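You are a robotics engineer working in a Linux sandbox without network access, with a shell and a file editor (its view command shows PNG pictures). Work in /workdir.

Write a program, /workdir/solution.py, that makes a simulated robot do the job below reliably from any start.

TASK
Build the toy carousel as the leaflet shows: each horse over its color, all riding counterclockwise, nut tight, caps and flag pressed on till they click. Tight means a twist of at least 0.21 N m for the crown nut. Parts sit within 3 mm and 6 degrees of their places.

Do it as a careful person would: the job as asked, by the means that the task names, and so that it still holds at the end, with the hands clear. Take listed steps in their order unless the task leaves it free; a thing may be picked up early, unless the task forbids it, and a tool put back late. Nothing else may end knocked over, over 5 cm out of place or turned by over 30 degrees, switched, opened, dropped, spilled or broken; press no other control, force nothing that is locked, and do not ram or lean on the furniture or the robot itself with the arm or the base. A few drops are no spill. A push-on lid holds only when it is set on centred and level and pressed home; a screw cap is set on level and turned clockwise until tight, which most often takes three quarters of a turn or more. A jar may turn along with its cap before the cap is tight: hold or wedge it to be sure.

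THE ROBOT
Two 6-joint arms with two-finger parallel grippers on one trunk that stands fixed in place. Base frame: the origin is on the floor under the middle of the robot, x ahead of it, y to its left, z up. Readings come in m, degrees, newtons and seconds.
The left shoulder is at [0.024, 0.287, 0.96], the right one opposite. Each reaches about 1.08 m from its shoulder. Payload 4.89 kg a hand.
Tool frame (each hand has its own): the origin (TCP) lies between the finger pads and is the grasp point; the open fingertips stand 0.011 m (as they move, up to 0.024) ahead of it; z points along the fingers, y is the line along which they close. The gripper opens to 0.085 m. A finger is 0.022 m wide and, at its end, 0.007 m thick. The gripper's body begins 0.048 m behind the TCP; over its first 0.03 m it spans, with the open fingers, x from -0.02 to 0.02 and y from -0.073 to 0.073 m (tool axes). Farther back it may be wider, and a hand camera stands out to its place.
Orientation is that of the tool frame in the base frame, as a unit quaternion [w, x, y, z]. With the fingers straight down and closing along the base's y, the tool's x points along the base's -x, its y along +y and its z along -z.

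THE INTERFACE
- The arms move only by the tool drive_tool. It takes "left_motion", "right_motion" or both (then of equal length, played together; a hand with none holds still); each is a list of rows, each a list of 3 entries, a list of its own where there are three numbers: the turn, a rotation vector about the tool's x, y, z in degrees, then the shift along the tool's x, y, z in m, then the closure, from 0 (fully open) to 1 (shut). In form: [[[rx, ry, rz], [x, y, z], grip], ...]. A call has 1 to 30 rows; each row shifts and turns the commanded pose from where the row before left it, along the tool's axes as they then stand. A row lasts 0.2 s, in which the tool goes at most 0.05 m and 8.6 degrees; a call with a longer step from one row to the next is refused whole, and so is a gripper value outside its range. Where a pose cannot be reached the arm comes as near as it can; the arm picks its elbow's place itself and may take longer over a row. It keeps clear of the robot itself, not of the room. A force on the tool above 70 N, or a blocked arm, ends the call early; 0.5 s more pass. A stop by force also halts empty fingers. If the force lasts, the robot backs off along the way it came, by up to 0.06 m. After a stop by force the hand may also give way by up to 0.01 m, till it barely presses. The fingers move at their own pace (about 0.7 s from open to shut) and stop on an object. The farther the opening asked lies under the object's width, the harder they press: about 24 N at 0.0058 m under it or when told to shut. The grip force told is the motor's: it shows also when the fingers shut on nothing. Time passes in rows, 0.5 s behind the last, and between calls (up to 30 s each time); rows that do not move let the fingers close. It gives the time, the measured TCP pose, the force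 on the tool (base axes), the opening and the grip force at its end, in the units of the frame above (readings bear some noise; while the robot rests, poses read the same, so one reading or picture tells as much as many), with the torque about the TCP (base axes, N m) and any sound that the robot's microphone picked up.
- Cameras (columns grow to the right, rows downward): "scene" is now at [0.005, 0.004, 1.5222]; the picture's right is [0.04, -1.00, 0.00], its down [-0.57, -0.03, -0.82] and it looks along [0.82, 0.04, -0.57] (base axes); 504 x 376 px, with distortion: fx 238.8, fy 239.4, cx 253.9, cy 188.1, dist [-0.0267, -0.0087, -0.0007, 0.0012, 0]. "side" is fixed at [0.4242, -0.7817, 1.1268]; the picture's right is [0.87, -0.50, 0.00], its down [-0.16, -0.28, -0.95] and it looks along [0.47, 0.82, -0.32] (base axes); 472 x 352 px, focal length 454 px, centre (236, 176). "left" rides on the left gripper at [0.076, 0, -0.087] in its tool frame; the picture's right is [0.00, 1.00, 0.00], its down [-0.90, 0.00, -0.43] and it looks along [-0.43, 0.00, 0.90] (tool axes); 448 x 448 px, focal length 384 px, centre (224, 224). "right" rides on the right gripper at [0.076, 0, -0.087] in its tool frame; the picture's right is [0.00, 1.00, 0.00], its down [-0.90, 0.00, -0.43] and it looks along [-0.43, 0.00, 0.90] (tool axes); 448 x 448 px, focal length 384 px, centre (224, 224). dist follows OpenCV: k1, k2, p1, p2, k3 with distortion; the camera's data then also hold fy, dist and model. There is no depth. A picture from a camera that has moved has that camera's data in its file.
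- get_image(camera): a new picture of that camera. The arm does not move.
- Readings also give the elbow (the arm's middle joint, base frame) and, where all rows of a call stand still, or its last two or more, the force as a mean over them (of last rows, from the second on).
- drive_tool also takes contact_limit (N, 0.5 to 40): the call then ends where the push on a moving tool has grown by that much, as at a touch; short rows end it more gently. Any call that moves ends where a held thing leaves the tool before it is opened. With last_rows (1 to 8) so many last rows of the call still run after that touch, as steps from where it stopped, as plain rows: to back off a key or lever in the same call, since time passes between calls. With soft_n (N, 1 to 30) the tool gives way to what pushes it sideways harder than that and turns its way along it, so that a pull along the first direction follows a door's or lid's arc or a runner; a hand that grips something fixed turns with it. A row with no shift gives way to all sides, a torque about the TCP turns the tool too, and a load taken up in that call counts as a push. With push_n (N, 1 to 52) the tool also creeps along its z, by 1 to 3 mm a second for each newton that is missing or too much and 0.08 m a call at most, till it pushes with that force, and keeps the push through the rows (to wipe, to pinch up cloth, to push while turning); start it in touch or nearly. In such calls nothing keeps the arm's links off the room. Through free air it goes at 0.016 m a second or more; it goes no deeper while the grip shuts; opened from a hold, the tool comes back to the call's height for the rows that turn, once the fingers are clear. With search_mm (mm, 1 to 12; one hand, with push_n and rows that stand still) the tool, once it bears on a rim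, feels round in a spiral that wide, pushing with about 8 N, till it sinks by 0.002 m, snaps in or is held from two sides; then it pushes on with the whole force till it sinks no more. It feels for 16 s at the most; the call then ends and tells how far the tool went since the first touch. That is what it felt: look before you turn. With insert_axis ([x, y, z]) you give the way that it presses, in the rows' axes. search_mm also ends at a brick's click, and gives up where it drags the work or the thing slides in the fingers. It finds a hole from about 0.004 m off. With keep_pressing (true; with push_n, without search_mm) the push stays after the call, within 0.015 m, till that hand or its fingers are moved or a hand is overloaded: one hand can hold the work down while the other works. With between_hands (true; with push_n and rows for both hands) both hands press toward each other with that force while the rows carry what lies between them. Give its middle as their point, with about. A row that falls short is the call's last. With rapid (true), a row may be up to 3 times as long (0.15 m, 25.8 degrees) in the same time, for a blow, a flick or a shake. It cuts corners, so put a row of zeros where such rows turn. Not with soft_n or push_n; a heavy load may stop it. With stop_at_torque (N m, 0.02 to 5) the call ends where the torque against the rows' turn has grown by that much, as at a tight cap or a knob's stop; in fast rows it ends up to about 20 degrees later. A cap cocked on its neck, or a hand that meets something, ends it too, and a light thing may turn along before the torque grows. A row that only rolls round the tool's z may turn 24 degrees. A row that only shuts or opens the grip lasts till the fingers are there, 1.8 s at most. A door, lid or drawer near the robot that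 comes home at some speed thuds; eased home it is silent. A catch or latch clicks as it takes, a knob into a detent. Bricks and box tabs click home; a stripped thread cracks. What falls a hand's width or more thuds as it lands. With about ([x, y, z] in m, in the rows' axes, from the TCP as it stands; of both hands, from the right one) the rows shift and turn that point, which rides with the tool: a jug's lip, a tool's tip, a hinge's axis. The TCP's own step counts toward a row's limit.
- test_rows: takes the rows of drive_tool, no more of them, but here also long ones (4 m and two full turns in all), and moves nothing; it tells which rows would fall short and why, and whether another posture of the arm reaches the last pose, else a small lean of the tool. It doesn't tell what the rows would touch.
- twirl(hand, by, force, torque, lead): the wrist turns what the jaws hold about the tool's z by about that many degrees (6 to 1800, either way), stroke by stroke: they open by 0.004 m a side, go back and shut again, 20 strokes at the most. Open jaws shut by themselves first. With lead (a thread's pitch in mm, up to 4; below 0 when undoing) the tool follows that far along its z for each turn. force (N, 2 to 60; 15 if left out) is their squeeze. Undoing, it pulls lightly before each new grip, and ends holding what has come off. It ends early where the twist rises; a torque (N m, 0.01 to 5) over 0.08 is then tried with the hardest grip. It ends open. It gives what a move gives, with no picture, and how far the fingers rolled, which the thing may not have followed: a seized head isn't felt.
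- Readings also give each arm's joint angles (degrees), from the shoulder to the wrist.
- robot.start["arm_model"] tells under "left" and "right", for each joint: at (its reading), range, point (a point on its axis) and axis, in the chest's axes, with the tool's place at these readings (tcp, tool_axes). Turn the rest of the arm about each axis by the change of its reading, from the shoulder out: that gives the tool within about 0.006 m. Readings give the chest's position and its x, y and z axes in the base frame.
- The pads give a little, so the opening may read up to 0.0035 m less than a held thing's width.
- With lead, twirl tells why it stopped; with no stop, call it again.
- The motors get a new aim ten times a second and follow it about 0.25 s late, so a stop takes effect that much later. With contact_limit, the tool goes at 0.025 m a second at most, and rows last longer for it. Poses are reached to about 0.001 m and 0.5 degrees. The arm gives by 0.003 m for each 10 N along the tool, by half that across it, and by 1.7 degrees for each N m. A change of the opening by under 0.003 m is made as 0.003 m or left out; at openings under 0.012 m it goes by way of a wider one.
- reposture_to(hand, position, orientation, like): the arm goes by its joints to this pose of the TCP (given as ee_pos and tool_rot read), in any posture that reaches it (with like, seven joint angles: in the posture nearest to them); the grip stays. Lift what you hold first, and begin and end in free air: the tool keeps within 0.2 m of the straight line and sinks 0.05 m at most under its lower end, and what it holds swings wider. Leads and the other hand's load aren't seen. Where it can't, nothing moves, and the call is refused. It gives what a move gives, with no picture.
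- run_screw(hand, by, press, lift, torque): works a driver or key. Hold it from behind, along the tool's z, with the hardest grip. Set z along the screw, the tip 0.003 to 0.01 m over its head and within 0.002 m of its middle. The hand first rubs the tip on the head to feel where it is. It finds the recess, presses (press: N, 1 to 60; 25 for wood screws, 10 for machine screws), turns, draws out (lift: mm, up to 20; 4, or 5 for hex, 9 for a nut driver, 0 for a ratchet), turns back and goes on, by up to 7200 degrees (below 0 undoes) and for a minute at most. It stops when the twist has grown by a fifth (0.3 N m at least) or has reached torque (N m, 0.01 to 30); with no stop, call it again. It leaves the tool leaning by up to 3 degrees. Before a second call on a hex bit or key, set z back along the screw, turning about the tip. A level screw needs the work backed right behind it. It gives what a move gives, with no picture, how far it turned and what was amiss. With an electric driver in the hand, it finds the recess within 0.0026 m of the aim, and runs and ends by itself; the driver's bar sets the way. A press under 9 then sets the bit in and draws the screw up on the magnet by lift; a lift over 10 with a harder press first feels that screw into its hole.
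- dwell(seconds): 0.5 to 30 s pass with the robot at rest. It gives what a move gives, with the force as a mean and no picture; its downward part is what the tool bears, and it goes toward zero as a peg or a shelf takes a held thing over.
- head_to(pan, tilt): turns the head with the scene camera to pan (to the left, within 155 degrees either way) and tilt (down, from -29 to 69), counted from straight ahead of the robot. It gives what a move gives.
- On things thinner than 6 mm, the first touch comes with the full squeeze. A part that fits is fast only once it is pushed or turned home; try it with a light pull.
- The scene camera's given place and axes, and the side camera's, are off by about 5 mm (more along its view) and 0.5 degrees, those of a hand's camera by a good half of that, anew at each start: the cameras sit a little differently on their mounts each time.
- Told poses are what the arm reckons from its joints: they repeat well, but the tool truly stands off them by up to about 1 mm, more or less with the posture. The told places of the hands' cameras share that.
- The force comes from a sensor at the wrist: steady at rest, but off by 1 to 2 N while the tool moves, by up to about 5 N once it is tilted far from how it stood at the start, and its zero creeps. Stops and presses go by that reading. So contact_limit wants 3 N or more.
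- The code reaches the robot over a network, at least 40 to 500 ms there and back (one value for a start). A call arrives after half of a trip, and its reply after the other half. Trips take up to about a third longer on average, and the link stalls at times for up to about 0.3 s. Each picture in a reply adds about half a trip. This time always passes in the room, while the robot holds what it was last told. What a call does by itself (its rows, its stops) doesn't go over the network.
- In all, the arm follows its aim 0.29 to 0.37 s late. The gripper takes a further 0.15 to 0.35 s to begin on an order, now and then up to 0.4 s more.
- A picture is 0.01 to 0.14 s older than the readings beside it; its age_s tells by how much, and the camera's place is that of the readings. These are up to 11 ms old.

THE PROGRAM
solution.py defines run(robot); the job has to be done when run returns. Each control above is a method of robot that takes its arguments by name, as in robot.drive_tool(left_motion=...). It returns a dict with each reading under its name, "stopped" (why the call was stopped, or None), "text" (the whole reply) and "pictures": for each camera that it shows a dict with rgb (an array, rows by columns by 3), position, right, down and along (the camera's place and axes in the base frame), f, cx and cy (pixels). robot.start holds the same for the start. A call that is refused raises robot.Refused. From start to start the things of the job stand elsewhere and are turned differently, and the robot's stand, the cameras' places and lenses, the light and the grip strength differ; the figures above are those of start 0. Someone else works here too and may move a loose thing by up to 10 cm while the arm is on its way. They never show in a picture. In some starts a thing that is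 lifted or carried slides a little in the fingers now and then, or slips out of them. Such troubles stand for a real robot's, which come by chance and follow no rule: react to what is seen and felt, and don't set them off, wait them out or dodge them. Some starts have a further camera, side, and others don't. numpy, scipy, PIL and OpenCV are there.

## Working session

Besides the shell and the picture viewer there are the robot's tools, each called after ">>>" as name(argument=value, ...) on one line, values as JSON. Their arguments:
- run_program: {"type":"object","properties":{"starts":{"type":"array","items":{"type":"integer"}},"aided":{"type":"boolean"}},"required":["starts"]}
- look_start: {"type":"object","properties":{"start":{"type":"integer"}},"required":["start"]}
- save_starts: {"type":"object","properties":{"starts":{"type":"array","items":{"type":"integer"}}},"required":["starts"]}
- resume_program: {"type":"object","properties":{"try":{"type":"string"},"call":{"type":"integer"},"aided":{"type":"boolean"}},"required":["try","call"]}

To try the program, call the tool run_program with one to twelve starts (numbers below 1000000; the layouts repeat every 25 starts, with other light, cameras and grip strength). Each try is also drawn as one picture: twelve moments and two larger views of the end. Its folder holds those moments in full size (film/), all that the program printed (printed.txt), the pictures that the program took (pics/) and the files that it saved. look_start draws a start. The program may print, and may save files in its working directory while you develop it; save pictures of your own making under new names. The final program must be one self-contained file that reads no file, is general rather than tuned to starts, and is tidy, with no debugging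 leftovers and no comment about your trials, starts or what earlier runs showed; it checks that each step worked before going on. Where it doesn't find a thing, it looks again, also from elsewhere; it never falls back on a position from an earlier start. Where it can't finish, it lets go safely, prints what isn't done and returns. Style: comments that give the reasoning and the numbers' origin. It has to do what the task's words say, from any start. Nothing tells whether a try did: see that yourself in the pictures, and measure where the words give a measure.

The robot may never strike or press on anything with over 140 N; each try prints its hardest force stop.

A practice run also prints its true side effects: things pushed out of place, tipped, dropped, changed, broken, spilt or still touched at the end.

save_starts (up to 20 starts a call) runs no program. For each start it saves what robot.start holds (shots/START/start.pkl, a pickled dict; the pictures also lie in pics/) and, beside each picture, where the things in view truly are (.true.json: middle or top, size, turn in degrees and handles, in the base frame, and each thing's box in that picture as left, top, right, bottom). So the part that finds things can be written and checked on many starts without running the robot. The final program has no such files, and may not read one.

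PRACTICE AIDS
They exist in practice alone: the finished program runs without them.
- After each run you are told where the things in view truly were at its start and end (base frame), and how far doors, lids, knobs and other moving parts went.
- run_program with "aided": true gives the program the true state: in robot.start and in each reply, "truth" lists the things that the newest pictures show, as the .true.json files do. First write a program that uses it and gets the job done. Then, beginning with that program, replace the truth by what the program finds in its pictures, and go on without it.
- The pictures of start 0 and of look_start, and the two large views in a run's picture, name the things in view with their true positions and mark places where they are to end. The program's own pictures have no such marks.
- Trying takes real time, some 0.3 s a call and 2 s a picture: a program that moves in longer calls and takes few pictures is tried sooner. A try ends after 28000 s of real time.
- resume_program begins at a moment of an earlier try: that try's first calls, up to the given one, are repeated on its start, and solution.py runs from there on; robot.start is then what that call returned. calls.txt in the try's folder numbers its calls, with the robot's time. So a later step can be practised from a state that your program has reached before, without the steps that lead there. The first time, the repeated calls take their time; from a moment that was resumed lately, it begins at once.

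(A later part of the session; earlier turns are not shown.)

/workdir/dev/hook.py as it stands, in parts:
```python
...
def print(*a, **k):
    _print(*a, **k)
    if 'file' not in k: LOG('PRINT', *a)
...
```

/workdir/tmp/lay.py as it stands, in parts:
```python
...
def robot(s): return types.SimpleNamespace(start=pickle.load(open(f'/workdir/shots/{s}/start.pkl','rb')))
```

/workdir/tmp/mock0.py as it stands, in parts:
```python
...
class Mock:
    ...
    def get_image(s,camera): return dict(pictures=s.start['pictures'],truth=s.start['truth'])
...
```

```bash
cd /workdir && cat src/c_arm.py; cat dev/hook.py
```

```text
# ---------------------------------------------------------------------------------------
# The arms.
# ---------------------------------------------------------------------------------------

WIDE_OPEN = 85 * MM
ROW_SHIFT, ROW_TURN = 0.045, 8.0    # a little under what one row of drive_tool may do
CAMERA_PLACE, CAMERA_AXIS = np.array([76, 0, -87]) * MM, np.array([-0.43, 0, 0.903])
GIVE = np.array([0.15, 0.15, 0.3]) * MM     # for each newton, along the tool's axes


def fingertip(opening):
    """How far the tips stand ahead of the TCP: the pads swing on links 57.2 mm long, and
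    the tips go from 11 mm (open) to 24 mm (shut)."""
    return np.sqrt((57.2 * MM) ** 2 - (opening / 2 - 4.7 * MM) ** 2) - 33 * MM + max(
        0.0, opening - 34 * MM) * 0.02 - 0.2 * MM


def hand_balls(opening):
    """Balls that cover fingers, links, body and camera (tool frame; measured in pictures
    that one hand took of the other). The pads are 22 x 37.5 x 7.5 mm."""
    h, t = opening / 2 / MM, fingertip(opening) / MM
    heel, knuckle = (h + 20, t - 49), (52 + min(h, 20) * 0.35, -62 - h * 0.6)
    finger = np.vstack(
        [chain((x, h + 3.75, t - 3.75), (x, h + 3.75, t - 34), 3.75, 5) for x in (-7.5, 0, 7.5)]
        + [chain((0, h + 7, t - 13), (0, h + 7, t - 33), 7, 3)]
        + [chain((x, h + 12, t - 40), (x, *heel), 7.5, 2) for x in (-6, 6)]
        + [chain((x, *heel), (x, *knuckle), 8, 4)[1:] for x in (-6, 6)]
        + [chain((x, h + 8, t - 44), (x, 12.7, -77), 6.5, 5) for x in (-13, 13)]
        + [[(0, 10, -66, 18), (0, 24, -82, 21)]])
    body = [chain((0, 0, -110), (0, 0, -260), 40, 6),
            [(-38, 0, -102, 23), (81, 0, -100, 21), (55, 0, -114, 16)]]
    return np.vstack([finger, finger * (1, -1, 1, 1), *body]) * MM


def finger_shape(opening):
    """What the fingers hide from their own camera, a little oversize except at the pads."""
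    h, t = opening / 2 / MM, fingertip(opening) / MM
    solids = []
    for s in (-1, 1):
        solids.append(box((-11, 11), sorted((s * h, s * (h + 9))), (t - 39, t + 0.5), 'finger'))
        for x, inner, outer, front, back in (
                (9, h + 5, h + 16, t - 5, t - 36), (14, h + 4, h + 30, t - 33, t - 60),
                (21, h + 0.5, h + 16, t - 36, t - 60), (15, h + 4, h / 2 + 48, t - 47, t - 80),
                (21, min(h, 6), 76, -48, -70)):
            solids.append(box((-x, x), sorted((s * inner, s * outer)), (back, front), 'finger'))
    return Shape(solids)


class Arm:
    """One arm: its kinematics, and its motions as lists of tool poses."""

    def __init__(self, robot, name):
        self.robot, self.name, self.reading = robot, name, robot.start
        self.side = 1 if name == 'right' else -1
        model = robot.start['arm_model'][name]
        joint, axis = np.array(model['point']), np.array(model['axis'])
        self.base = joint[0] + robot.start['chest position']
        self.limits = np.delete(model['range'], 2, axis=0)
        link = np.diff(np.vstack([joint, model['tcp']]), axis=0)
        self.upper, self.fore = norm(np.cross(link[2:4], axis[1]))
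        self.offset = abs((joint[5] - joint[0]) @ axis[1])
        self.wrist = abs(link[5] @ axis[5])
        self.hand = norm(np.cross(link[5] + link[6], axis[5]))
        self.aim = self.measured()    # rows count from the commanded pose, so it is kept here
        self.opening = min(self.read('gripper_width'), WIDE_OPEN)
        self.load = None              # the part in the fingers,
        self.grasp = None             # its pose in the tool frame,
        self.taken = None             # that pose as it was when the fingers shut,
        self.width = None             # and the opening that it keeps them at
        self.origin = None            # where that part was taken, and from what
        self.idle_force = np.zeros(3)     # what the wrist read when the hand was last free
        self.clicks = 0
        self.eye = Eye()

    def read(self, what):
        return np.array(self.reading[f'{self.name}_{what}'])

    def measured(self):
        turn = Rotation.from_quat(np.roll(self.read('tool_rot'), -1))
        return pose(turn.as_rotvec(degrees=True), self.read('ee_pos'))

    def height(self, T):
        """How far the held part is above the pose T."""
        return (self.measured() @ self.grasp)[2, 3] - T[2, 3]

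    def unloaded(self):
        """The commanded pose, raised to where the tool is: there it presses no more."""
        return moved(self.aim, (self.read('ee_pos')[2] - self.aim[2, 3]) * UP)

    def joints(self, T):
        """The six joint angles for tool poses, elbow up; the elbow's is nan out of reach."""
        x, z = T[..., :3, 0], T[..., :3, 2]
        wrist = T[..., :3, 3] - self.hand * z - self.base
        with np.errstate(invalid='ignore'):
            swing = (np.arctan2(wrist[..., 1], wrist[..., 0])
                     - self.side * np.arcsin(self.offset / norm(wrist[..., :2])))
            ahead = np.stack([np.cos(swing), np.sin(swing), 0 * swing], -1)
            across = np.cross(UP, ahead)
            link = unit(np.cross(z, across))
            end = wrist - self.wrist * link
            u, v = (end * ahead).sum(-1), end[..., 2]
            elbow = np.arccos((u * u + v * v - self.upper ** 2 - self.fore ** 2)
                              / (2 * self.upper * self.fore))
        shoulder = np.arctan2(u, v) - np.arctan2(self.fore * np.sin(elbow),
                                                 self.upper + self.fore * np.cos(elbow))
        nod = shoulder + elbow + np.arctan2(link[..., 2], (link * ahead).sum(-1))
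        sway = np.pi / 2 - self.side * np.arcsin(np.clip((z * across).sum(-1), -1, 1))
        roll = np.arctan2((np.cross(x, link) * z).sum(-1), -(link * x).sum(-1))
        return np.degrees(np.stack(
            [self.side * swing, shoulder, elbow, nod, sway, self.side * roll], -1))

    def posture(self, joints):
        """The tool poses for joint angles, and the middles of balls along the outer arm."""
        swing, shoulder, elbow, nod, sway, roll = np.moveaxis(np.radians(joints), -1, 0)[..., None]
        ahead = np.cos(swing) * (1, 0, 0) + np.sin(swing) * (0, self.side, 0)
        across = np.cross(UP, ahead)
        fore = np.sin(shoulder + elbow) * ahead + np.cos(shoulder + elbow) * UP
        end = self.base + self.upper * (np.sin(shoulder) * ahead + np.cos(shoulder) * UP)
        end = end + self.fore * fore
        link = np.cos(nod - shoulder - elbow) * ahead + np.sin(nod - shoulder - elbow) * UP
        z = np.sin(sway) * np.cross(across, link) + self.side * np.cos(sway) * across
        x = -np.cos(roll) * link - self.side * np.sin(roll) * np.cross(z, link)
        knee = end + self.side * self.offset * across
        wrist = knee + self.wrist * link
        T = pose(place=wrist + self.hand * z)
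        T[..., :3, :3] = np.stack([x, np.cross(z, x), z], -1)
        return T, np.stack([end - 0.16 * fore, end - 0.08 * fore, end, (end + knee) / 2, knee,
                            (knee + wrist) / 2, wrist], -2)

    def reaches(self, joints):
        """Within the ranges, the elbow not straight, the wrist away from its singular pose."""
        inside = (joints > self.limits[:, 0] + 4) & (joints < self.limits[:, 1] - 4)
        return inside.all(-1) & (joints[..., 2] > 9) & (abs(joints[..., 4] - 90) < 65)

    def listen(self, reply):
        """Counts the push fits that go home, less those that are pulled off again."""
        sounds = ' '.join(line for line in reply['text'].split('\n') if 'heard' in line)
        self.clicks += ('snap' in sounds or 'click' in sounds) - ('pop' in sounds)
        return reply

    def note(self, reading):
        self.reading = self.listen(reading)
        return reading['stopped']

    def holds(self):
        return (self.read('gripper_width') > self.width - 4 * MM
                and 'left the tool' not in (self.reading['stopped'] or ''))

    def play(self, poses=(), rest=2, touch=None):
        """Drive through the poses, then rest: the arm follows about 0.35 s late. With touch
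        (N) it stops at a contact of that force, and tells whether it did."""
        closure = float(np.clip(1 - self.opening / WIDE_OPEN, 0, 1))
        poses = [self.aim, *poses]
        poses = np.array(poses + [poses[-1]] * rest)
        steps = inv(poses[:-1]) @ poses[1:]
        rows = [[turn.tolist(), step[:3, 3].tolist(), closure]
                for turn, step in zip(turn_of(steps), steps)]
        for chunk in np.array_split(np.arange(len(rows)), -(-len(rows) // 30)):
            stop = self.note(self.robot.drive_tool(
                **{self.name + '_motion': [rows[i] for i in chunk]},
                **({'contact_limit': touch} if touch else {})))
            self.aim = poses[chunk[-1] + 1]
            if self.load and not self.holds():
                stop = f'the {self.load.name} slipped out of the fingers'
            elif stop and 'as much as was asked' in stop:
                # The commanded pose stays on its line, as far along as the tool got.
                ahead = self.read('ee_pos') - poses[:, :3, 3]
                row, way = norm(ahead).argmin(), unit(ahead[0] - ahead[-1])
                self.aim = moved(poses[row], way * (ahead[row] @ way))
                return True
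            if stop or 'out of reach' in self.reading['text']:
                self.aim = self.measured()
                raise Trouble(stop or 'a pose was out of reach')
        return False

    def feel_for_hole(self):
        """The robot's own spiral search, straight down; the grip stays shut."""
        self.note(self.robot.drive_tool(
            **{self.name + '_motion': [[[0, 0, 0], [0, 0, 0], 1]] * 3},
            push_n=10, search_mm=5, insert_axis=(-self.aim[2, :3]).tolist()))
        self.aim = self.measured()
        if not self.holds():
            raise Trouble(f'the {self.load.name} slipped out of the fingers')

    def nudge(self, by, step=ROW_SHIFT, touch=None):
        return self.play(self.line(moved(self.aim, by), step), touch=touch)

    def line(self, goal, step=ROW_SHIFT, start=None):
        """Poses on the straight way to goal."""
        start = self.aim if start is None else start
        turn, way = turn_of(inv(start) @ goal), goal[:3, 3] - start[:3, 3]
        count = int(max(norm(way) / step, norm(turn) / ROW_TURN)) + 1
        s = np.arange(1, count + 1)[:, None] / count
        return list(moved(start @ pose(s * turn), s * way))

    def sweep(self, first, last):
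        """Joint angles on the straight way between two postures, a row apart. Going by the
        joints keeps the way within reach and never winds the wrist past its stops."""
        T = self.posture(np.linspace(first, last, 21))[0]
        steps = inv(T[:-1]) @ T[1:]
        pace = max(norm(steps[:, :3, 3]).max() / ROW_SHIFT, norm(turn_of(steps)).max() / ROW_TURN)
        return np.linspace(first, last, int(20 * pace) + 2)[1:]

    def through(self, postures, start):
        """Poses that lead from start through the postures."""
        poses = [start]
        for joints in postures:
            poses += self.line(self.posture(joints)[0], start=poses[-1])
        return poses[1:]

    def set_opening(self, opening):
        """A row that only moves the fingers lasts till they are there."""
        self.opening = opening
        self.play(rest=1)


# ---- DEV HOOK (not part of the final program) ----
import pickle, time as _time, copy as _copy
_print = print
np.set_printoptions(precision=1, suppress=True, linewidth=200)
_log = open('dev.txt', 'w'); _states = open('states.pkl', 'wb'); _G = dict(n=0, t=0, truth=None)
def LOG(*a): _print('%6.1f' % _G['t'], *a, file=_log, flush=True)
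def _wrap(cls, name, before=None, after=None):
    f = getattr(cls, name)
    def g(self, *a, **k):
        if before: before(self, *a, **k)
        t = _time.process_time(); r = f(self, *a, **k)
        if after: after(self, r, _time.process_time() - t, *a, **k)
        return r
    setattr(cls, name, g)
def _nm(p): return p.name + ('@' + p.disc if p.disc and p.kind != 'horse' else '')
def _true(p):
    c = [a for a in _G['truth'] or [] if p.kind in a['name'] and (p.kind not in ('horse', 'pole') or a['name'] == {'horse': 'carousel horse', 'pole': 'horse pole'}[p.kind])]
    if not c or p.pose is None: return ''
    a = min(c, key=lambda a: norm(np.array(a['centre']) - p.middle()))
    return ' E%s t%s' % ((p.middle() - a['centre']) / MM, a['tilt']) + (' y%.0f' % wrap(bearing(p.pose[:2, 0]) - a['yaw']) if p.kind in ('horse', 'deck') else '')
class _Robot:
    def __init__(s, r): s.r = r; s.start = r.start; s.Refused = r.Refused; s.calls = 0
    def __getattr__(s, name):
        def call(**k):
            r = getattr(s.r, name)(**k); s.calls += 1
            _G['t'] = r.get('time_s', _G['t'])
            if _G['t'] > _G.get('limit', 3600): raise RuntimeError('dev time limit')
            if name == 'get_image': _G['truth'] = r.get('truth'); _G['pic'] = r['pictures'][k['camera']]
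            extra = [l for l in r['text'].split('\n') if not l.startswith(('left_', 'right_', 'time_s', 'chest', 'head pan')) and 'joints allow' not in l and 'as much as was asked' not in l and l.strip()]
            if name != 'get_image' and extra: LOG('   |', s.calls, name, ' / '.join(extra)[:400])
            return r
        return call
def _snap(self, view, dt, arm):
    _G['n'] += 1; w = self.world; p = dict(_G['pic']); p['png'] = cv2.imencode('.png', p.pop('rgb')[:, :, ::-1])[1]
    pickle.dump(dict(n=_G['n'], t=_G['t'], arm=arm.name, pic=p, truth=_G['truth'], eye=dict(arm.eye.__dict__), width=float(arm.read('gripper_width')), table=w.table,
                     load=arm.load and w.parts.index(arm.load), grasp=arm.grasp, parts=[dict(pose=q.pose, lost=q.lost, fallen=q.fallen, on=q.on and w.parts.index(q.on), disc=q.disc, fast=q.fast) for q in w.parts]), _states); _states.flush()
_wrap(Lookout, 'snap', after=_snap)
def _look0(self, arm, *c): _G['before'] = {p: p.pose for p in self.world.parts}; _G['grasp'] = arm.grasp
def _look(self, view, dt, arm, *c):
    out = []
    for p, f in view.fits.items():
        d = (p.middle() - put(_G['before'][p], p.shape.middle[None])[0]) / MM if p is not arm.load else (arm.grasp[:3, 3] - _G['grasp'][:3, 3]) / MM
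        out.append('%s%s s%.2f h%.2f n%d d%s l%.1f%s%s' % ('*' if p is arm.load else '', _nm(p), f.support, f.share, f.count, d, lean(p.pose), _true(p), ' LOST' if p.lost else ''))
    LOG('  look#%d' % _G['n'], arm.name[0], 'c%d' % self.robot.calls, '%.1fs' % dt, ' ; '.join(out))
_wrap(Lookout, 'look', _look0, _look)
_wrap(Lookout, 'found', after=lambda s, r, dt, p, T: LOG('  found#%d' % _G['n'], _nm(p), T[:3, 3] / MM, 'lean %.0f' % lean(T), _true(p)))
_wrap(Lookout, 'adjust', after=lambda s, r, dt, arm: LOG('adjust', arm.name, turn_of(arm.eye.error), arm.eye.error[:3, 3] / MM, s.world.deck.pose[:3, 3] / MM, _true(s.world.deck)))
_wrap(Lookout, 'find', lambda s, p: LOG('FIND', _nm(p)))
_wrap(Lookout, 'rod_top', after=lambda s, r, dt, v: LOG('    rod', (r - put(s.world.deck.pose, ROD_END.height * UP[None])[0]) / MM) if v and s.world.canopy.on and _G.get('rod') != _G['n'] and not _G.update(rod=_G['n']) else 0)
_wrap(Job, 'choose', after=lambda s, r, dt, k, l: LOG('PLAN none', k, '%.0fs' % dt) if r[0] is None else LOG('PLAN', r[0].part.name, r[1], r[0].arm.name, 'cost %.1f' % r[0].cost, 'relay' * r[0].is_relay, 'tilt %.0f/%.0f' % (180 - lean(r[0].part.pose @ inv(r[0].grasp)), 180 - lean(r[0].to @ inv(r[0].grasp))), '%.1fs' % dt))
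_wrap(Job, 'put_down', lambda s, a, to: LOG('  PUT DOWN', a.load.name, to[:3, 3] / MM)); _wrap(Job, 'true_up', after=lambda s, r, dt: dt > 0.01 and LOG('TRUE UP', r)); _wrap(Job, 'set_right', after=lambda s, r, dt, p: r and LOG('SET RIGHT', _nm(p))); _wrap(Job, 'pick', after=lambda s, r, dt, m: LOG('  picked w%.1f' % (m.arm.width / MM)))
for _n in ('press', 'tighten'): _wrap(Job, _n, lambda s, p, n=_n: LOG(n.upper(), _nm(p)))
def _lower0(s, arm, seat, entry, tool): _G['low'] = (seat, entry, arm)
_wrap(Job, 'lower', _lower0, lambda s, r, *a: _G.update(low=None)); _wrap(Job, 'empty_hands', lambda s: _G.update(low=None))
def _play(arm, r, dt, poses=(), rest=2, touch=None):
    if _G.get('low') and touch:
        seat, entry, _ = _G['low']; T = arm.measured() @ arm.grasp
        LOG('    down%d' % touch, 'touch' if r else 'free', 'h %.1f' % ((T[2, 3] - seat[2, 3]) / MM), 'xy-entry', (T[:2, 3] - entry[:2, 3]) / MM, 'xy-seat', (T[:2, 3] - seat[:2, 3]) / MM, 'F', arm.read('wrist_force'))
    elif _G.get('low') and len(poses) == 16 and not touch:
        seat, entry, _ = _G['low']; T = arm.measured() @ arm.grasp; LOG('    wiggle h %.1f' % ((T[2, 3] - seat[2, 3]) / MM), 'F', arm.read('wrist_force'))
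    elif rest == 3 or (touch and r): LOG('    push' if rest == 3 else '    touch', 'z %.1f' % (arm.measured()[2, 3] / MM), 'F', arm.read('wrist_force'))
_wrap(Arm, 'play', after=_play)
_wrap(Arm, 'feel_for_hole', after=lambda a, r, dt: LOG('    search h %.1f' % (a.height(_G['low'][0]) / MM)))
def print(*a, **k):
    _print(*a, **k)
    if 'file' not in k: LOG('PRINT', *a)
_run = run
def run(robot):
    _G['robot'] = r = _Robot(robot); _run(r); LOG('END cpu %.0f' % _time.process_time())
    for c in ('scene', 'side'):
        try: t = robot.get_image(camera=c).get('truth'); pickle.dump(t, open(f'end_{c}.pkl', 'wb'))
        except Exception: pass
_wrap(Job, 'swing', after=lambda s, r, dt, p, a: LOG('SWING', _nm(p), r, np.array(list(a)), '%.0fs' % dt))
```

```bash
cd /workdir && cat runs/036_start140/solution.py && cp runs/036_start140/solution.py tmp/probe.py && cmp solution.py final_v4.py; cat tmp/endchk.py; cat tmp/end032.txt
```

```text
def run(robot):
    for cam in ('scene', 'left', 'right'):
        for a in robot.get_image(camera=cam).get('truth') or []:
            if any(k in a['name'] for k in ('deck', 'carousel horse')): print(cam[0], a['name'][9:], a['centre'][:2], a['yaw'], 't', a['tilt'])
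"""python endchk.py file : lines 'start dx dy dyaw ; hx hy hyaw ... ; cx cy cz ...' in mm"""
import sys, numpy as np
for l in open(sys.argv[1]):
    if not l.strip(): continue
    a, b, c = ([float(x) for x in p.split()] for p in l.split(';'))
    H, C = np.reshape(b, (-1, 3)), np.reshape(c, (-1, 3))
    ang = np.radians(a[3] - 90 + 72 * np.arange(5)); S = a[1:3] + 72 * np.c_[np.cos(ang), np.sin(ang)]; F = np.c_[-np.sin(ang), np.cos(ang)]
    def off(p):
        k = np.linalg.norm(S - p[:2], axis=1).argmin(); return k, (p[:2] - S[k]) @ F[k], np.linalg.norm(p[:2] - S[k])
    print(int(a[0]), 'horses', ' '.join('%d:%+.1f/%.1f/y%d' % (*off(h), (h[2] - a[3] - 72 * off(h)[0] + 180) % 360 - 180) for h in H), '| caps', ' '.join('%d:%+.1f/%.1f/z%d' % (*off(h), h[2] - 857) for h in C))
134 816 59 -94; 744 63 -94 791 -9 -22 872 13 50 877 98 122 798 128 -165; 745 62 857 798 128 857 791 -8 859
135 814 20 -93; 742 23 -93 788 -47 -21 869 -24 52 873 60 123 794 90 -165; 794 90 859 870 -24 857 873 60 857
136 806 -24 -92; 734 -22 -92 782 -92 -20 863 -68 52 865 17 124 786 45 -164; 865 18 857 734 -22 857 782 -92 857
137 871 -97 178; 873 -25 178 804 -72 -110 827 -154 -38 912 -157 34 940 -76 106; 911 -156 857 803 -72 857 940 -77 857
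138 850 -41 -79; 779 -55 -79 842 -113 -7 916 -71 65 899 12 137 816 21 -152; 900 12 857 842 -112 857 916 -71 857
139 839 99 103; 909 115 103 845 172 175 773 126 -113 792 44 -41 877 37 31; 845 172 857 773 127 857 877 38 857
140 859 -56 81; 930 -64 81 888 10 153 808 -4 -133 794 -88 -63 870 -127 9; 888 10 858 931 -63 857 795 -88 857
141 793 64 1; 794 -8 1 862 43 73 835 123 145 750 122 -143 726 41 -72; 862 43 857 795 -8 857 725 40 857
142 782 -66 96; 853 -57 97 797 6 169 719 -30 -120 729 -114 -47 812 -130 24; 812 -131 857 796 5 857 719 -30 857
143 825 83 -80; 754 70 -80 815 11 -8 890 51 64 875 135 136 791 146 -152; 875 135 857 890 52 857 816 11 857
144 817 51 -95; 746 56 -95 789 -15 -23 872 4 49 879 88 121 801 121 -168; 789 -16 857 879 88 857 801 121 857
145 849 65 -108; 780 87 -107 807 6 -36 891 8 36 917 88 108 849 137 180; 892 7 857 807 6 857 918 88 857
```

```bash
cd /workdir && cp tmp/probe.py solution.py
```

```text
(no output)
```

>>> resume_program(try="032_start140", call=491, aided=true)

```text
start 140: the program ran to its end; ended at 1216 s after 3 calls; force stops 0; side effects: none; picture: runs/037_start140/film.png
truly, at the start (base frame, m): carousel deck middle [0.859, -0.056, 0.843], turned 80.0 degrees; center column middle [0.639, 0.121, 0.792], turned 146.0 degrees; horse pole middle [1.012, -0.275, 0.799], turned 148.0 degrees; carousel horse middle [0.633, -0.205, 0.772], turned -121.0 degrees; horse pole middle [0.987, -0.316, 0.799], turned 148.0 degrees; carousel horse middle [0.752, -0.288, 0.772], turned -106.0 degrees; horse pole middle [0.962, -0.356, 0.799], turned 148.0 degrees; carousel horse middle [0.691, -0.41, 0.772], turned 91.0 degrees; horse pole middle [0.937, -0.397, 0.799], turned 148.0 degrees; carousel horse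 middle [0.744, -0.399, 0.772], turned -91.0 degrees; horse pole middle [0.912, -0.438, 0.799], turned 148.0 degrees; carousel horse middle [0.841, -0.272, 0.772], turned 98.0 degrees; striped canopy middle [0.845, 0.271, 0.768], turned -97.0 degrees; pole cap middle [0.646, 0.029, 0.748], turned -84.0 degrees; pole cap middle [0.646, -0.275, 0.748], turned -66.0 degrees; pole cap middle [0.646, -0.408, 0.748], turned 33.0 degrees
truly, at the end (base frame, m): carousel deck middle [0.859, -0.056, 0.843], turned 81.0 degrees; center column middle [0.859, -0.056, 0.822], turned 123.0 degrees; horse pole middle [0.795, -0.088, 0.804], turned 156.0 degrees; carousel horse middle [0.93, -0.065, 0.817], turned 81.0 degrees; horse pole middle [0.808, -0.004, 0.804], turned 166.0 degrees; carousel horse middle [0.888, 0.01, 0.816], turned 153.0 degrees; horse pole middle [0.87, -0.127, 0.804], turned 177.0 degrees; carousel horse middle [0.808, -0.004, 0.816], turned -133.0 degrees; horse pole middle [0.89, 0.009, 0.804], turned -175.0 degrees; carousel horse middle [0.794, -0.088, 0.816], turned -63.0 degrees; horse pole middle [0.93, -0.065, 0.804], turned -167.0 degrees; carousel horse middle [0.87, -0.127, 0.816], turned 9.0 degrees; striped canopy middle [0.859, -0.056, 0.892], turned -120.0 degrees; pole cap middle [0.888, 0.01, 0.858], turned -93.0 degrees; pole cap middle [0.931, -0.063, 0.857], turned -18.0 degrees; pole cap middle [0.795, -0.088, 0.857], turned 20.0 degrees
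s deck [0.859, -0.056] 81.0 t 0
s horse [0.93, -0.065] 81.0 t 3
s horse [0.888, 0.01] 153.0 t 3
s horse [0.808, -0.004] -133.0 t 0
s horse [0.794, -0.088] -63.0 t 0
s horse [0.87, -0.127] 9.0 t 0
l deck [0.859, -0.056] 81.0 t 0
l horse [0.93, -0.065] 81.0 t 3
l horse [0.888, 0.01] 153.0 t 3
l horse [0.808, -0.004] -133.0 t 0
l horse [0.794, -0.088] -63.0 t 0
l horse [0.87, -0.127] 9.0 t 0
r deck [0.859, -0.056] 81.0 t 0
r horse [0.93, -0.065] 81.0 t 3
r horse [0.888, 0.01] 153.0 t 3
r horse [0.808, -0.004] -133.0 t 0
r horse [0.794, -0.088] -63.0 t 0
r horse [0.87, -0.127] 9.0 t 0
```

>>> resume_program(try="032_start140", call=495, aided=true)

```text
start 140: the program ran to its end; ended at 1234 s after 3 calls; force stops 0; side effects: none; picture: runs/038_start140/film.png
truly, at the start (base frame, m): carousel deck middle [0.859, -0.056, 0.843], turned 80.0 degrees; center column middle [0.639, 0.121, 0.792], turned 146.0 degrees; horse pole middle [1.012, -0.275, 0.799], turned 148.0 degrees; carousel horse middle [0.633, -0.205, 0.772], turned -121.0 degrees; horse pole middle [0.987, -0.316, 0.799], turned 148.0 degrees; carousel horse middle [0.752, -0.288, 0.772], turned -106.0 degrees; horse pole middle [0.962, -0.356, 0.799], turned 148.0 degrees; carousel horse middle [0.691, -0.41, 0.772], turned 91.0 degrees; horse pole middle [0.937, -0.397, 0.799], turned 148.0 degrees; carousel horse middle [0.744, -0.399, 0.772], turned -91.0 degrees; horse pole middle [0.912, -0.438, 0.799], turned 148.0 degrees; carousel horse middle [0.841, -0.272, 0.772], turned 98.0 degrees; striped canopy middle [0.845, 0.271, 0.768], turned -97.0 degrees; pole cap middle [0.646, 0.029, 0.748], turned -84.0 degrees; pole cap middle [0.646, -0.275, 0.748], turned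 -66.0 degrees; pole cap middle [0.646, -0.408, 0.748], turned 33.0 degrees
truly, at the end (base frame, m): carousel deck middle [0.859, -0.056, 0.843], turned 81.0 degrees; center column middle [0.859, -0.056, 0.822], turned 123.0 degrees; horse pole middle [0.795, -0.088, 0.804], turned 156.0 degrees; carousel horse middle [0.93, -0.064, 0.817], turned 81.0 degrees; carousel horse middle [0.888, 0.01, 0.816], turned 153.0 degrees; horse pole middle [0.87, -0.127, 0.804], turned 177.0 degrees; carousel horse middle [0.808, -0.004, 0.816], turned -133.0 degrees; carousel horse middle [0.794, -0.088, 0.816], turned -63.0 degrees; carousel horse middle [0.87, -0.127, 0.816], turned 9.0 degrees; striped canopy middle [0.859, -0.056, 0.892], turned -120.0 degrees; pole cap middle [0.795, -0.088, 0.857], turned 20.0 degrees; pole cap middle [0.87, -0.127, 0.857], turned -134.0 degrees; crown nut middle [0.859, -0.056, 0.926], turned 47.0 degrees; carousel flag middle [0.714, 0.1, 0.749], turned 91.0 degrees; leaflet middle [1.133, 0.11, 0.873], turned -87.0 degrees; pole block middle [0.962, -0.356, 0.752], turned -122.0 degrees
s deck [0.859, -0.056] 81.0 t 0
s horse [0.93, -0.064] 81.0 t 3
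s horse [0.888, 0.01] 153.0 t 3
s horse [0.808, -0.004] -133.0 t 0
s horse [0.794, -0.088] -63.0 t 0
s horse [0.87, -0.127] 9.0 t 0
l deck [0.859, -0.056] 81.0 t 0
l horse [0.93, -0.064] 81.0 t 3
l horse [0.888, 0.01] 153.0 t 3
l horse [0.808, -0.004] -133.0 t 0
l horse [0.794, -0.088] -63.0 t 0
l horse [0.87, -0.127] 9.0 t 0
r deck [0.859, -0.056] 81.0 t 0
r horse [0.93, -0.064] 81.0 t 3
r horse [0.888, 0.01] 153.0 t 3
r horse [0.808, -0.004] -133.0 t 0
r horse [0.794, -0.088] -63.0 t 0
r horse [0.87, -0.127] 9.0 t 0
```

```bash
cd /workdir && cp final_v4.py solution.py
```

```text
(no output)
```

```bash
cd /workdir && cp tmp/probe.py solution.py
```

```text
(no output)
```

>>> resume_program(try="032_start140", call=467, aided=true)

```text
start 140: the program ran to its end; ended at 1026 s after 3 calls; force stops 0; side effects: none; picture: runs/039_start140/film.png
truly, at the start (base frame, m): carousel deck middle [0.859, -0.056, 0.843], turned 80.0 degrees; center column middle [0.639, 0.121, 0.792], turned 146.0 degrees; horse pole middle [1.012, -0.275, 0.799], turned 148.0 degrees; carousel horse middle [0.633, -0.205, 0.772], turned -121.0 degrees; horse pole middle [0.987, -0.316, 0.799], turned 148.0 degrees; carousel horse middle [0.752, -0.288, 0.772], turned -106.0 degrees; horse pole middle [0.962, -0.356, 0.799], turned 148.0 degrees; carousel horse middle [0.691, -0.41, 0.772], turned 91.0 degrees; horse pole middle [0.937, -0.397, 0.799], turned 148.0 degrees; carousel horse middle [0.744, -0.399, 0.772], turned -91.0 degrees; horse pole middle [0.912, -0.438, 0.799], turned 148.0 degrees; carousel horse middle [0.841, -0.272, 0.772], turned 98.0 degrees; striped canopy middle [0.845, 0.271, 0.768], turned -97.0 degrees; pole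 cap middle [0.646, 0.029, 0.748], turned -84.0 degrees; pole cap middle [0.646, -0.275, 0.748], turned -66.0 degrees; pole cap middle [0.646, -0.408, 0.748], turned 33.0 degrees
truly, at the end (base frame, m): carousel deck middle [0.859, -0.056, 0.843], turned 81.0 degrees; center column middle [0.859, -0.056, 0.822], turned 123.0 degrees; horse pole middle [0.794, -0.088, 0.804], turned 156.0 degrees; carousel horse middle [0.93, -0.065, 0.817], turned 81.0 degrees; horse pole middle [0.808, -0.004, 0.804], turned 166.0 degrees; carousel horse middle [0.889, 0.01, 0.817], turned 153.0 degrees; horse pole middle [0.87, -0.127, 0.804], turned 177.0 degrees; carousel horse middle [0.808, -0.004, 0.816], turned -133.0 degrees; horse pole middle [0.89, 0.009, 0.804], turned -175.0 degrees; carousel horse middle [0.794, -0.088, 0.816], turned -63.0 degrees; horse pole middle [0.93, -0.066, 0.804], turned -167.0 degrees; carousel horse middle [0.87, -0.127, 0.816], turned 9.0 degrees; striped canopy middle [0.859, -0.056, 0.892], turned -120.0 degrees; pole cap middle [0.889, 0.01, 0.858], turned -94.0 degrees; pole cap middle [0.93, -0.063, 0.858], turned -18.0 degrees; pole cap middle [0.795, -0.088, 0.857], turned 20.0 degrees
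s deck [0.859, -0.056] 81.0 t 0
s horse [0.93, -0.065] 81.0 t 2
s horse [0.889, 0.01] 153.0 t 2
s horse [0.808, -0.004] -133.0 t 0
s horse [0.794, -0.088] -63.0 t 0
s horse [0.87, -0.127] 9.0 t 0
l deck [0.859, -0.056] 81.0 t 0
l horse [0.93, -0.065] 81.0 t 2
l horse [0.889, 0.01] 153.0 t 2
l horse [0.808, -0.004] -133.0 t 0
l horse [0.794, -0.088] -63.0 t 0
l horse [0.87, -0.127] 9.0 t 0
r deck [0.859, -0.056] 81.0 t 0
r horse [0.93, -0.065] 81.0 t 2
r horse [0.889, 0.01] 153.0 t 2
r horse [0.808, -0.004] -133.0 t 0
r horse [0.794, -0.088] -63.0 t 0
r horse [0.87, -0.127] 9.0 t 0
```

>>> resume_program(try="032_start140", call=475, aided=true)

```text
start 140: the program ran to its end; ended at 1089 s after 3 calls; force stops 0; side effects: none; picture: runs/040_start140/film.png
truly, at the start (base frame, m): carousel deck middle [0.859, -0.056, 0.843], turned 80.0 degrees; center column middle [0.639, 0.121, 0.792], turned 146.0 degrees; horse pole middle [1.012, -0.275, 0.799], turned 148.0 degrees; carousel horse middle [0.633, -0.205, 0.772], turned -121.0 degrees; horse pole middle [0.987, -0.316, 0.799], turned 148.0 degrees; carousel horse middle [0.752, -0.288, 0.772], turned -106.0 degrees; horse pole middle [0.962, -0.356, 0.799], turned 148.0 degrees; carousel horse middle [0.691, -0.41, 0.772], turned 91.0 degrees; horse pole middle [0.937, -0.397, 0.799], turned 148.0 degrees; carousel horse middle [0.744, -0.399, 0.772], turned -91.0 degrees; horse pole middle [0.912, -0.438, 0.799], turned 148.0 degrees; carousel horse middle [0.841, -0.272, 0.772], turned 98.0 degrees; striped canopy middle [0.845, 0.271, 0.768], turned -97.0 degrees; pole cap middle [0.646, 0.029, 0.748], turned -84.0 degrees; pole cap middle [0.646, -0.275, 0.748], turned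 -66.0 degrees; pole cap middle [0.646, -0.408, 0.748], turned 33.0 degrees
truly, at the end (base frame, m): carousel deck middle [0.859, -0.056, 0.843], turned 81.0 degrees; center column middle [0.859, -0.056, 0.822], turned 123.0 degrees; horse pole middle [0.794, -0.088, 0.804], turned 156.0 degrees; carousel horse middle [0.93, -0.065, 0.817], turned 81.0 degrees; carousel horse middle [0.889, 0.01, 0.817], turned 153.0 degrees; horse pole middle [0.87, -0.127, 0.804], turned 177.0 degrees; carousel horse middle [0.808, -0.004, 0.816], turned -133.0 degrees; carousel horse middle [0.794, -0.088, 0.816], turned -63.0 degrees; carousel horse middle [0.87, -0.127, 0.816], turned 9.0 degrees; striped canopy middle [0.859, -0.056, 0.892], turned -120.0 degrees; pole cap middle [0.795, -0.088, 0.857], turned 20.0 degrees; pole cap middle [0.87, -0.127, 0.857], turned -134.0 degrees; crown nut middle [0.859, -0.056, 0.931], turned 64.0 degrees; carousel flag middle [0.714, 0.1, 0.749], turned 91.0 degrees; leaflet middle [1.133, 0.11, 0.873], turned -87.0 degrees; pole block middle [0.962, -0.356, 0.752], turned -122.0 degrees
s deck [0.859, -0.056] 81.0 t 0
s horse [0.93, -0.065] 81.0 t 3
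s horse [0.889, 0.01] 153.0 t 2
s horse [0.808, -0.004] -133.0 t 0
s horse [0.794, -0.088] -63.0 t 0
s horse [0.87, -0.127] 9.0 t 0
l deck [0.859, -0.056] 81.0 t 0
l horse [0.93, -0.065] 81.0 t 3
l horse [0.889, 0.01] 153.0 t 2
l horse [0.808, -0.004] -133.0 t 0
l horse [0.794, -0.088] -63.0 t 0
l horse [0.87, -0.127] 9.0 t 0
r deck [0.859, -0.056] 81.0 t 0
r horse [0.93, -0.065] 81.0 t 3
r horse [0.889, 0.01] 153.0 t 2
r horse [0.808, -0.004] -133.0 t 0
r horse [0.794, -0.088] -63.0 t 0
r horse [0.87, -0.127] 9.0 t 0
```

>>> resume_program(try="032_start140", call=483, aided=true)

```text
start 140: the program ran to its end; ended at 1153 s after 3 calls; force stops 0; side effects: none; picture: runs/041_start140/film.png
truly, at the start (base frame, m): carousel deck middle [0.859, -0.056, 0.843], turned 80.0 degrees; center column middle [0.639, 0.121, 0.792], turned 146.0 degrees; horse pole middle [1.012, -0.275, 0.799], turned 148.0 degrees; carousel horse middle [0.633, -0.205, 0.772], turned -121.0 degrees; horse pole middle [0.987, -0.316, 0.799], turned 148.0 degrees; carousel horse middle [0.752, -0.288, 0.772], turned -106.0 degrees; horse pole middle [0.962, -0.356, 0.799], turned 148.0 degrees; carousel horse middle [0.691, -0.41, 0.772], turned 91.0 degrees; horse pole middle [0.937, -0.397, 0.799], turned 148.0 degrees; carousel horse middle [0.744, -0.399, 0.772], turned -91.0 degrees; horse pole middle [0.912, -0.438, 0.799], turned 148.0 degrees; carousel horse middle [0.841, -0.272, 0.772], turned 98.0 degrees; striped canopy middle [0.845, 0.271, 0.768], turned -97.0 degrees; pole cap middle [0.646, 0.029, 0.748], turned -84.0 degrees; pole cap middle [0.646, -0.275, 0.748], turned -66.0 degrees; pole cap middle [0.646, -0.408, 0.748], turned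 33.0 degrees
truly, at the end (base frame, m): carousel deck middle [0.859, -0.056, 0.843], turned 81.0 degrees; center column middle [0.859, -0.056, 0.822], turned 123.0 degrees; horse pole middle [0.795, -0.088, 0.804], turned 156.0 degrees; carousel horse middle [0.93, -0.065, 0.817], turned 81.0 degrees; carousel horse middle [0.889, 0.01, 0.817], turned 153.0 degrees; horse pole middle [0.87, -0.127, 0.804], turned 177.0 degrees; carousel horse middle [0.808, -0.004, 0.816], turned -133.0 degrees; carousel horse middle [0.794, -0.088, 0.816], turned -63.0 degrees; carousel horse middle [0.87, -0.127, 0.816], turned 9.0 degrees; striped canopy middle [0.859, -0.056, 0.892], turned -120.0 degrees; pole cap middle [0.795, -0.088, 0.857], turned 20.0 degrees; pole cap middle [0.87, -0.127, 0.857], turned -134.0 degrees; crown nut middle [0.859, -0.056, 0.929], turned 64.0 degrees; carousel flag middle [0.714, 0.1, 0.749], turned 91.0 degrees; leaflet middle [1.133, 0.11, 0.873], turned -87.0 degrees; pole block middle [0.962, -0.356, 0.752], turned -122.0 degrees
s deck [0.859, -0.056] 81.0 t 0
s horse [0.93, -0.065] 81.0 t 3
s horse [0.889, 0.01] 153.0 t 3
s horse [0.808, -0.004] -133.0 t 0
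s horse [0.794, -0.088] -63.0 t 0
s horse [0.87, -0.127] 9.0 t 0
l deck [0.859, -0.056] 81.0 t 0
l horse [0.93, -0.065] 81.0 t 3
l horse [0.889, 0.01] 153.0 t 3
l horse [0.808, -0.004] -133.0 t 0
l horse [0.794, -0.088] -63.0 t 0
l horse [0.87, -0.127] 9.0 t 0
r deck [0.859, -0.056] 81.0 t 0
r horse [0.93, -0.065] 81.0 t 3
r horse [0.889, 0.01] 153.0 t 3
r horse [0.808, -0.004] -133.0 t 0
r horse [0.794, -0.088] -63.0 t 0
r horse [0.87, -0.127] 9.0 t 0
```

```bash
cd /workdir && cp final_v4.py solution.py
```

```text
(no output)
```

```bash
cd /workdir && cat > tmp/probe.py <<'EOF'
def run(robot):
    print(robot.start['text'])
    for a in robot.get_image(camera='scene').get('truth') or []:
        if any(k in a['name'] for k in ('deck', 'carousel horse', 'nut', 'canopy')): print(a['name'], a['centre'], a['yaw'], 't', a['tilt'])
EOF
cp tmp/probe.py solution.py; cat runs/032_start140/printed.txt; ls runs/032_start140/pics | tail -40
```

```text
Trouble: the fingers missed the nut
497_right.json
497_right.png
499_right.json
499_right.png
502_right.json
502_right.png
507_right.json
507_right.png
514_right.json
514_right.png
517_right.json
517_right.png
524_right.json
524_right.png
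526_right.json
526_right.png
533_right.json
533_right.png
535_right.json
535_right.png
542_right.json
542_right.png
544_right.json
544_right.png
550_right.json
550_right.png
554_left.json
554_left.png
559_left.json
559_left.png
568_right.json
568_right.png
573_right.json
573_right.png
578_right.json
578_right.png
582_right.json
582_right.png
592_right.json
592_right.png
```

>>> resume_program(try="032_start140", call=458, aided=true)

```text
start 140: the program ran to its end; ended at 1011 s after 1 calls; force stops 0; side effects: cs nut is still touched; picture: runs/042_start140/film.png
truly, at the start (base frame, m): carousel deck middle [0.859, -0.056, 0.843], turned 80.0 degrees; center column middle [0.639, 0.121, 0.792], turned 146.0 degrees; horse pole middle [1.012, -0.275, 0.799], turned 148.0 degrees; carousel horse middle [0.633, -0.205, 0.772], turned -121.0 degrees; horse pole middle [0.987, -0.316, 0.799], turned 148.0 degrees; carousel horse middle [0.752, -0.288, 0.772], turned -106.0 degrees; horse pole middle [0.962, -0.356, 0.799], turned 148.0 degrees; carousel horse middle [0.691, -0.41, 0.772], turned 91.0 degrees; horse pole middle [0.937, -0.397, 0.799], turned 148.0 degrees; carousel horse middle [0.744, -0.399, 0.772], turned -91.0 degrees; horse pole middle [0.912, -0.438, 0.799], turned 148.0 degrees; carousel horse middle [0.841, -0.272, 0.772], turned 98.0 degrees; striped canopy middle [0.845, 0.271, 0.768], turned -97.0 degrees; pole cap middle [0.646, 0.029, 0.748], turned -84.0 degrees; pole cap middle [0.646, -0.275, 0.748], turned -66.0 degrees; pole cap middle [0.646, -0.408, 0.748], turned 33.0 degrees
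truly, at the end (base frame, m): carousel deck middle [0.859, -0.056, 0.843], turned 80.0 degrees; center column middle [0.858, -0.055, 0.822], turned 123.0 degrees; horse pole middle [0.795, -0.088, 0.804], turned 156.0 degrees; carousel horse middle [0.93, -0.067, 0.816], turned 80.0 degrees; horse pole middle [0.808, -0.005, 0.804], turned 167.0 degrees; carousel horse middle [0.891, 0.008, 0.816], turned 152.0 degrees; horse pole middle [0.87, -0.127, 0.804], turned 177.0 degrees; carousel horse middle [0.808, -0.005, 0.816], turned -135.0 degrees; horse pole middle [0.892, 0.008, 0.804], turned -175.0 degrees; carousel horse middle [0.794, -0.088, 0.816], turned -63.0 degrees; horse pole middle [0.93, -0.067, 0.804], turned -167.0 degrees; carousel horse middle [0.87, -0.127, 0.816], turned 9.0 degrees; striped canopy middle [0.859, -0.056, 0.892], turned -120.0 degrees; pole cap middle [0.892, 0.008, 0.857], turned -94.0 degrees; pole cap middle [0.93, -0.067, 0.857], turned -18.0 degrees; pole cap middle [0.795, -0.088, 0.857], turned 20.0 degrees
time_s: 1010.2
left_ee_pos: [0.4803, 0.5191, 1.0381]
left_tool_rot: [-0.002, 0.001, 1.0, -0.001]
left_wrist_force: [-0.4, -0.3, 0.5]
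left_mean force: [-0.37, -0.26, 0.46]
left_torque: [0.04, -0.04, -0.01]
left_gripper_width: 0.0381
left_finger_force: 0.0
left_joint angles: [-31.4, -9.2, 0.0, 113.8, 104.3, 90.0, -31.5]
left_elbow: [0.006, 0.379, 1.38]
right_ee_pos: [0.8559, -0.0573, 0.963]
right_tool_rot: [0.064, -0.177, 0.982, 0.011]
right_wrist_force: [-0.6, 0.3, -0.3]
right_mean force: [-0.36, 0.45, -0.13]
right_torque: [-0.06, -0.07, -0.02]
right_gripper_width: 0.0276
right_finger_force: 26.2
right_joint angles: [15.5, 53.6, 0.0, 39.5, 100.5, 89.4, -4.8]
right_elbow: [0.388, -0.3219, 1.2119]
right joints allow a turn about the tool's z of: [180.0, -170.0]
chest position: [-0.0, -0.0001, 0.9599]
chest axes: [[1.0, 0.0, 0.0], [0.0, 1.0, 0.0], [0.0, 0.0, 1.0]]
head pan, tilt: [0.8, 43.6]
carousel deck [0.859, -0.056, 0.843] 80.0 t 0
carousel horse [0.93, -0.067, 0.816] 80.0 t 0
carousel horse [0.891, 0.008, 0.816] 152.0 t 0
carousel horse [0.808, -0.005, 0.816] -135.0 t 0
carousel horse [0.794, -0.088, 0.816] -63.0 t 0
carousel horse [0.87, -0.127, 0.816] 9.0 t 0
striped canopy [0.859, -0.056, 0.892] -120.0 t 0
```

>>> resume_program(try="032_start140", call=459, aided=true)

```text
start 140: the program ran to its end; ended at 1013 s after 1 calls; force stops 0; side effects: cs nut is still touched; picture: runs/043_start140/film.png
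truly, at the start (base frame, m): carousel deck middle [0.859, -0.056, 0.843], turned 80.0 degrees; center column middle [0.639, 0.121, 0.792], turned 146.0 degrees; horse pole middle [1.012, -0.275, 0.799], turned 148.0 degrees; carousel horse middle [0.633, -0.205, 0.772], turned -121.0 degrees; horse pole middle [0.987, -0.316, 0.799], turned 148.0 degrees; carousel horse middle [0.752, -0.288, 0.772], turned -106.0 degrees; horse pole middle [0.962, -0.356, 0.799], turned 148.0 degrees; carousel horse middle [0.691, -0.41, 0.772], turned 91.0 degrees; horse pole middle [0.937, -0.397, 0.799], turned 148.0 degrees; carousel horse middle [0.744, -0.399, 0.772], turned -91.0 degrees; horse pole middle [0.912, -0.438, 0.799], turned 148.0 degrees; carousel horse middle [0.841, -0.272, 0.772], turned 98.0 degrees; striped canopy middle [0.845, 0.271, 0.768], turned -97.0 degrees; pole cap middle [0.646, 0.029, 0.748], turned -84.0 degrees; pole cap middle [0.646, -0.275, 0.748], turned -66.0 degrees; pole cap middle [0.646, -0.408, 0.748], turned 33.0 degrees
truly, at the end (base frame, m): carousel deck middle [0.859, -0.056, 0.843], turned 81.0 degrees; center column middle [0.859, -0.056, 0.822], turned 123.0 degrees; horse pole middle [0.794, -0.088, 0.804], turned 156.0 degrees; carousel horse middle [0.93, -0.065, 0.817], turned 81.0 degrees; carousel horse middle [0.889, 0.01, 0.817], turned 153.0 degrees; horse pole middle [0.87, -0.127, 0.804], turned 177.0 degrees; carousel horse middle [0.808, -0.004, 0.816], turned -133.0 degrees; carousel horse middle [0.794, -0.088, 0.816], turned -63.0 degrees; carousel horse middle [0.87, -0.127, 0.816], turned 9.0 degrees; striped canopy middle [0.859, -0.056, 0.892], turned -120.0 degrees; pole cap middle [0.795, -0.088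, 0.857], turned 20.0 degrees; pole cap middle [0.87, -0.127, 0.857], turned -134.0 degrees; crown nut middle [0.859, -0.056, 0.934], turned 63.0 degrees; carousel flag middle [0.714, 0.1, 0.749], turned 91.0 degrees; leaflet middle [1.133, 0.11, 0.873], turned -87.0 degrees; pole block middle [0.962, -0.356, 0.752], turned -122.0 degrees
time_s: 1012.8
left_ee_pos: [0.4803, 0.5191, 1.0381]
left_tool_rot: [-0.002, 0.001, 1.0, -0.001]
left_wrist_force: [-0.4, -0.4, 0.5]
left_torque: [0.06, -0.03, -0.02]
left_gripper_width: 0.0381
left_finger_force: 0.1
left_joint angles: [-31.4, -9.2, 0.0, 113.8, 104.3, 90.0, -31.5]
left_elbow: [0.0059, 0.379, 1.3799]
right_ee_pos: [0.856, -0.0566, 0.9513]
right_tool_rot: [0.066, -0.177, 0.982, 0.011]
right_wrist_force: [0.0, 0.6, 0.6]
right_torque: [0.0, -0.07, -0.02]
right_gripper_width: 0.0273
right_finger_force: 27.1
right_joint angles: [15.6, 53.7, 0.0, 41.3, 102.6, 89.4, -4.8]
right_elbow: [0.3879, -0.321, 1.2121]
right joints allow a turn about the tool's z of: [180.0, -170.0]
chest position: [-0.0, -0.0001, 0.9599]
chest axes: [[1.0, 0.0, 0.0], [0.0, 1.0, 0.0], [0.0, 0.0, 1.0]]
head pan, tilt: [0.8, 43.6]
stopped in row 9 (right hand): the force on the tool changed by as much as was asked; the commanded pose now lies on the row's line, as far along as the tool got
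carousel deck [0.859, -0.056, 0.843] 81.0 t 0
carousel horse [0.93, -0.065, 0.817] 81.0 t 2
carousel horse [0.889, 0.01, 0.817] 153.0 t 2
carousel horse [0.808, -0.004, 0.816] -133.0 t 0
carousel horse [0.794, -0.088, 0.816] -63.0 t 0
carousel horse [0.87, -0.127, 0.816] 9.0 t 0
striped canopy [0.859, -0.056, 0.892] -120.0 t 0
crown nut [0.859, -0.056, 0.934] 63.0 t 0
```

```bash
cd /workdir && cp final_v4.py solution.py
```

```text
(no output)
```

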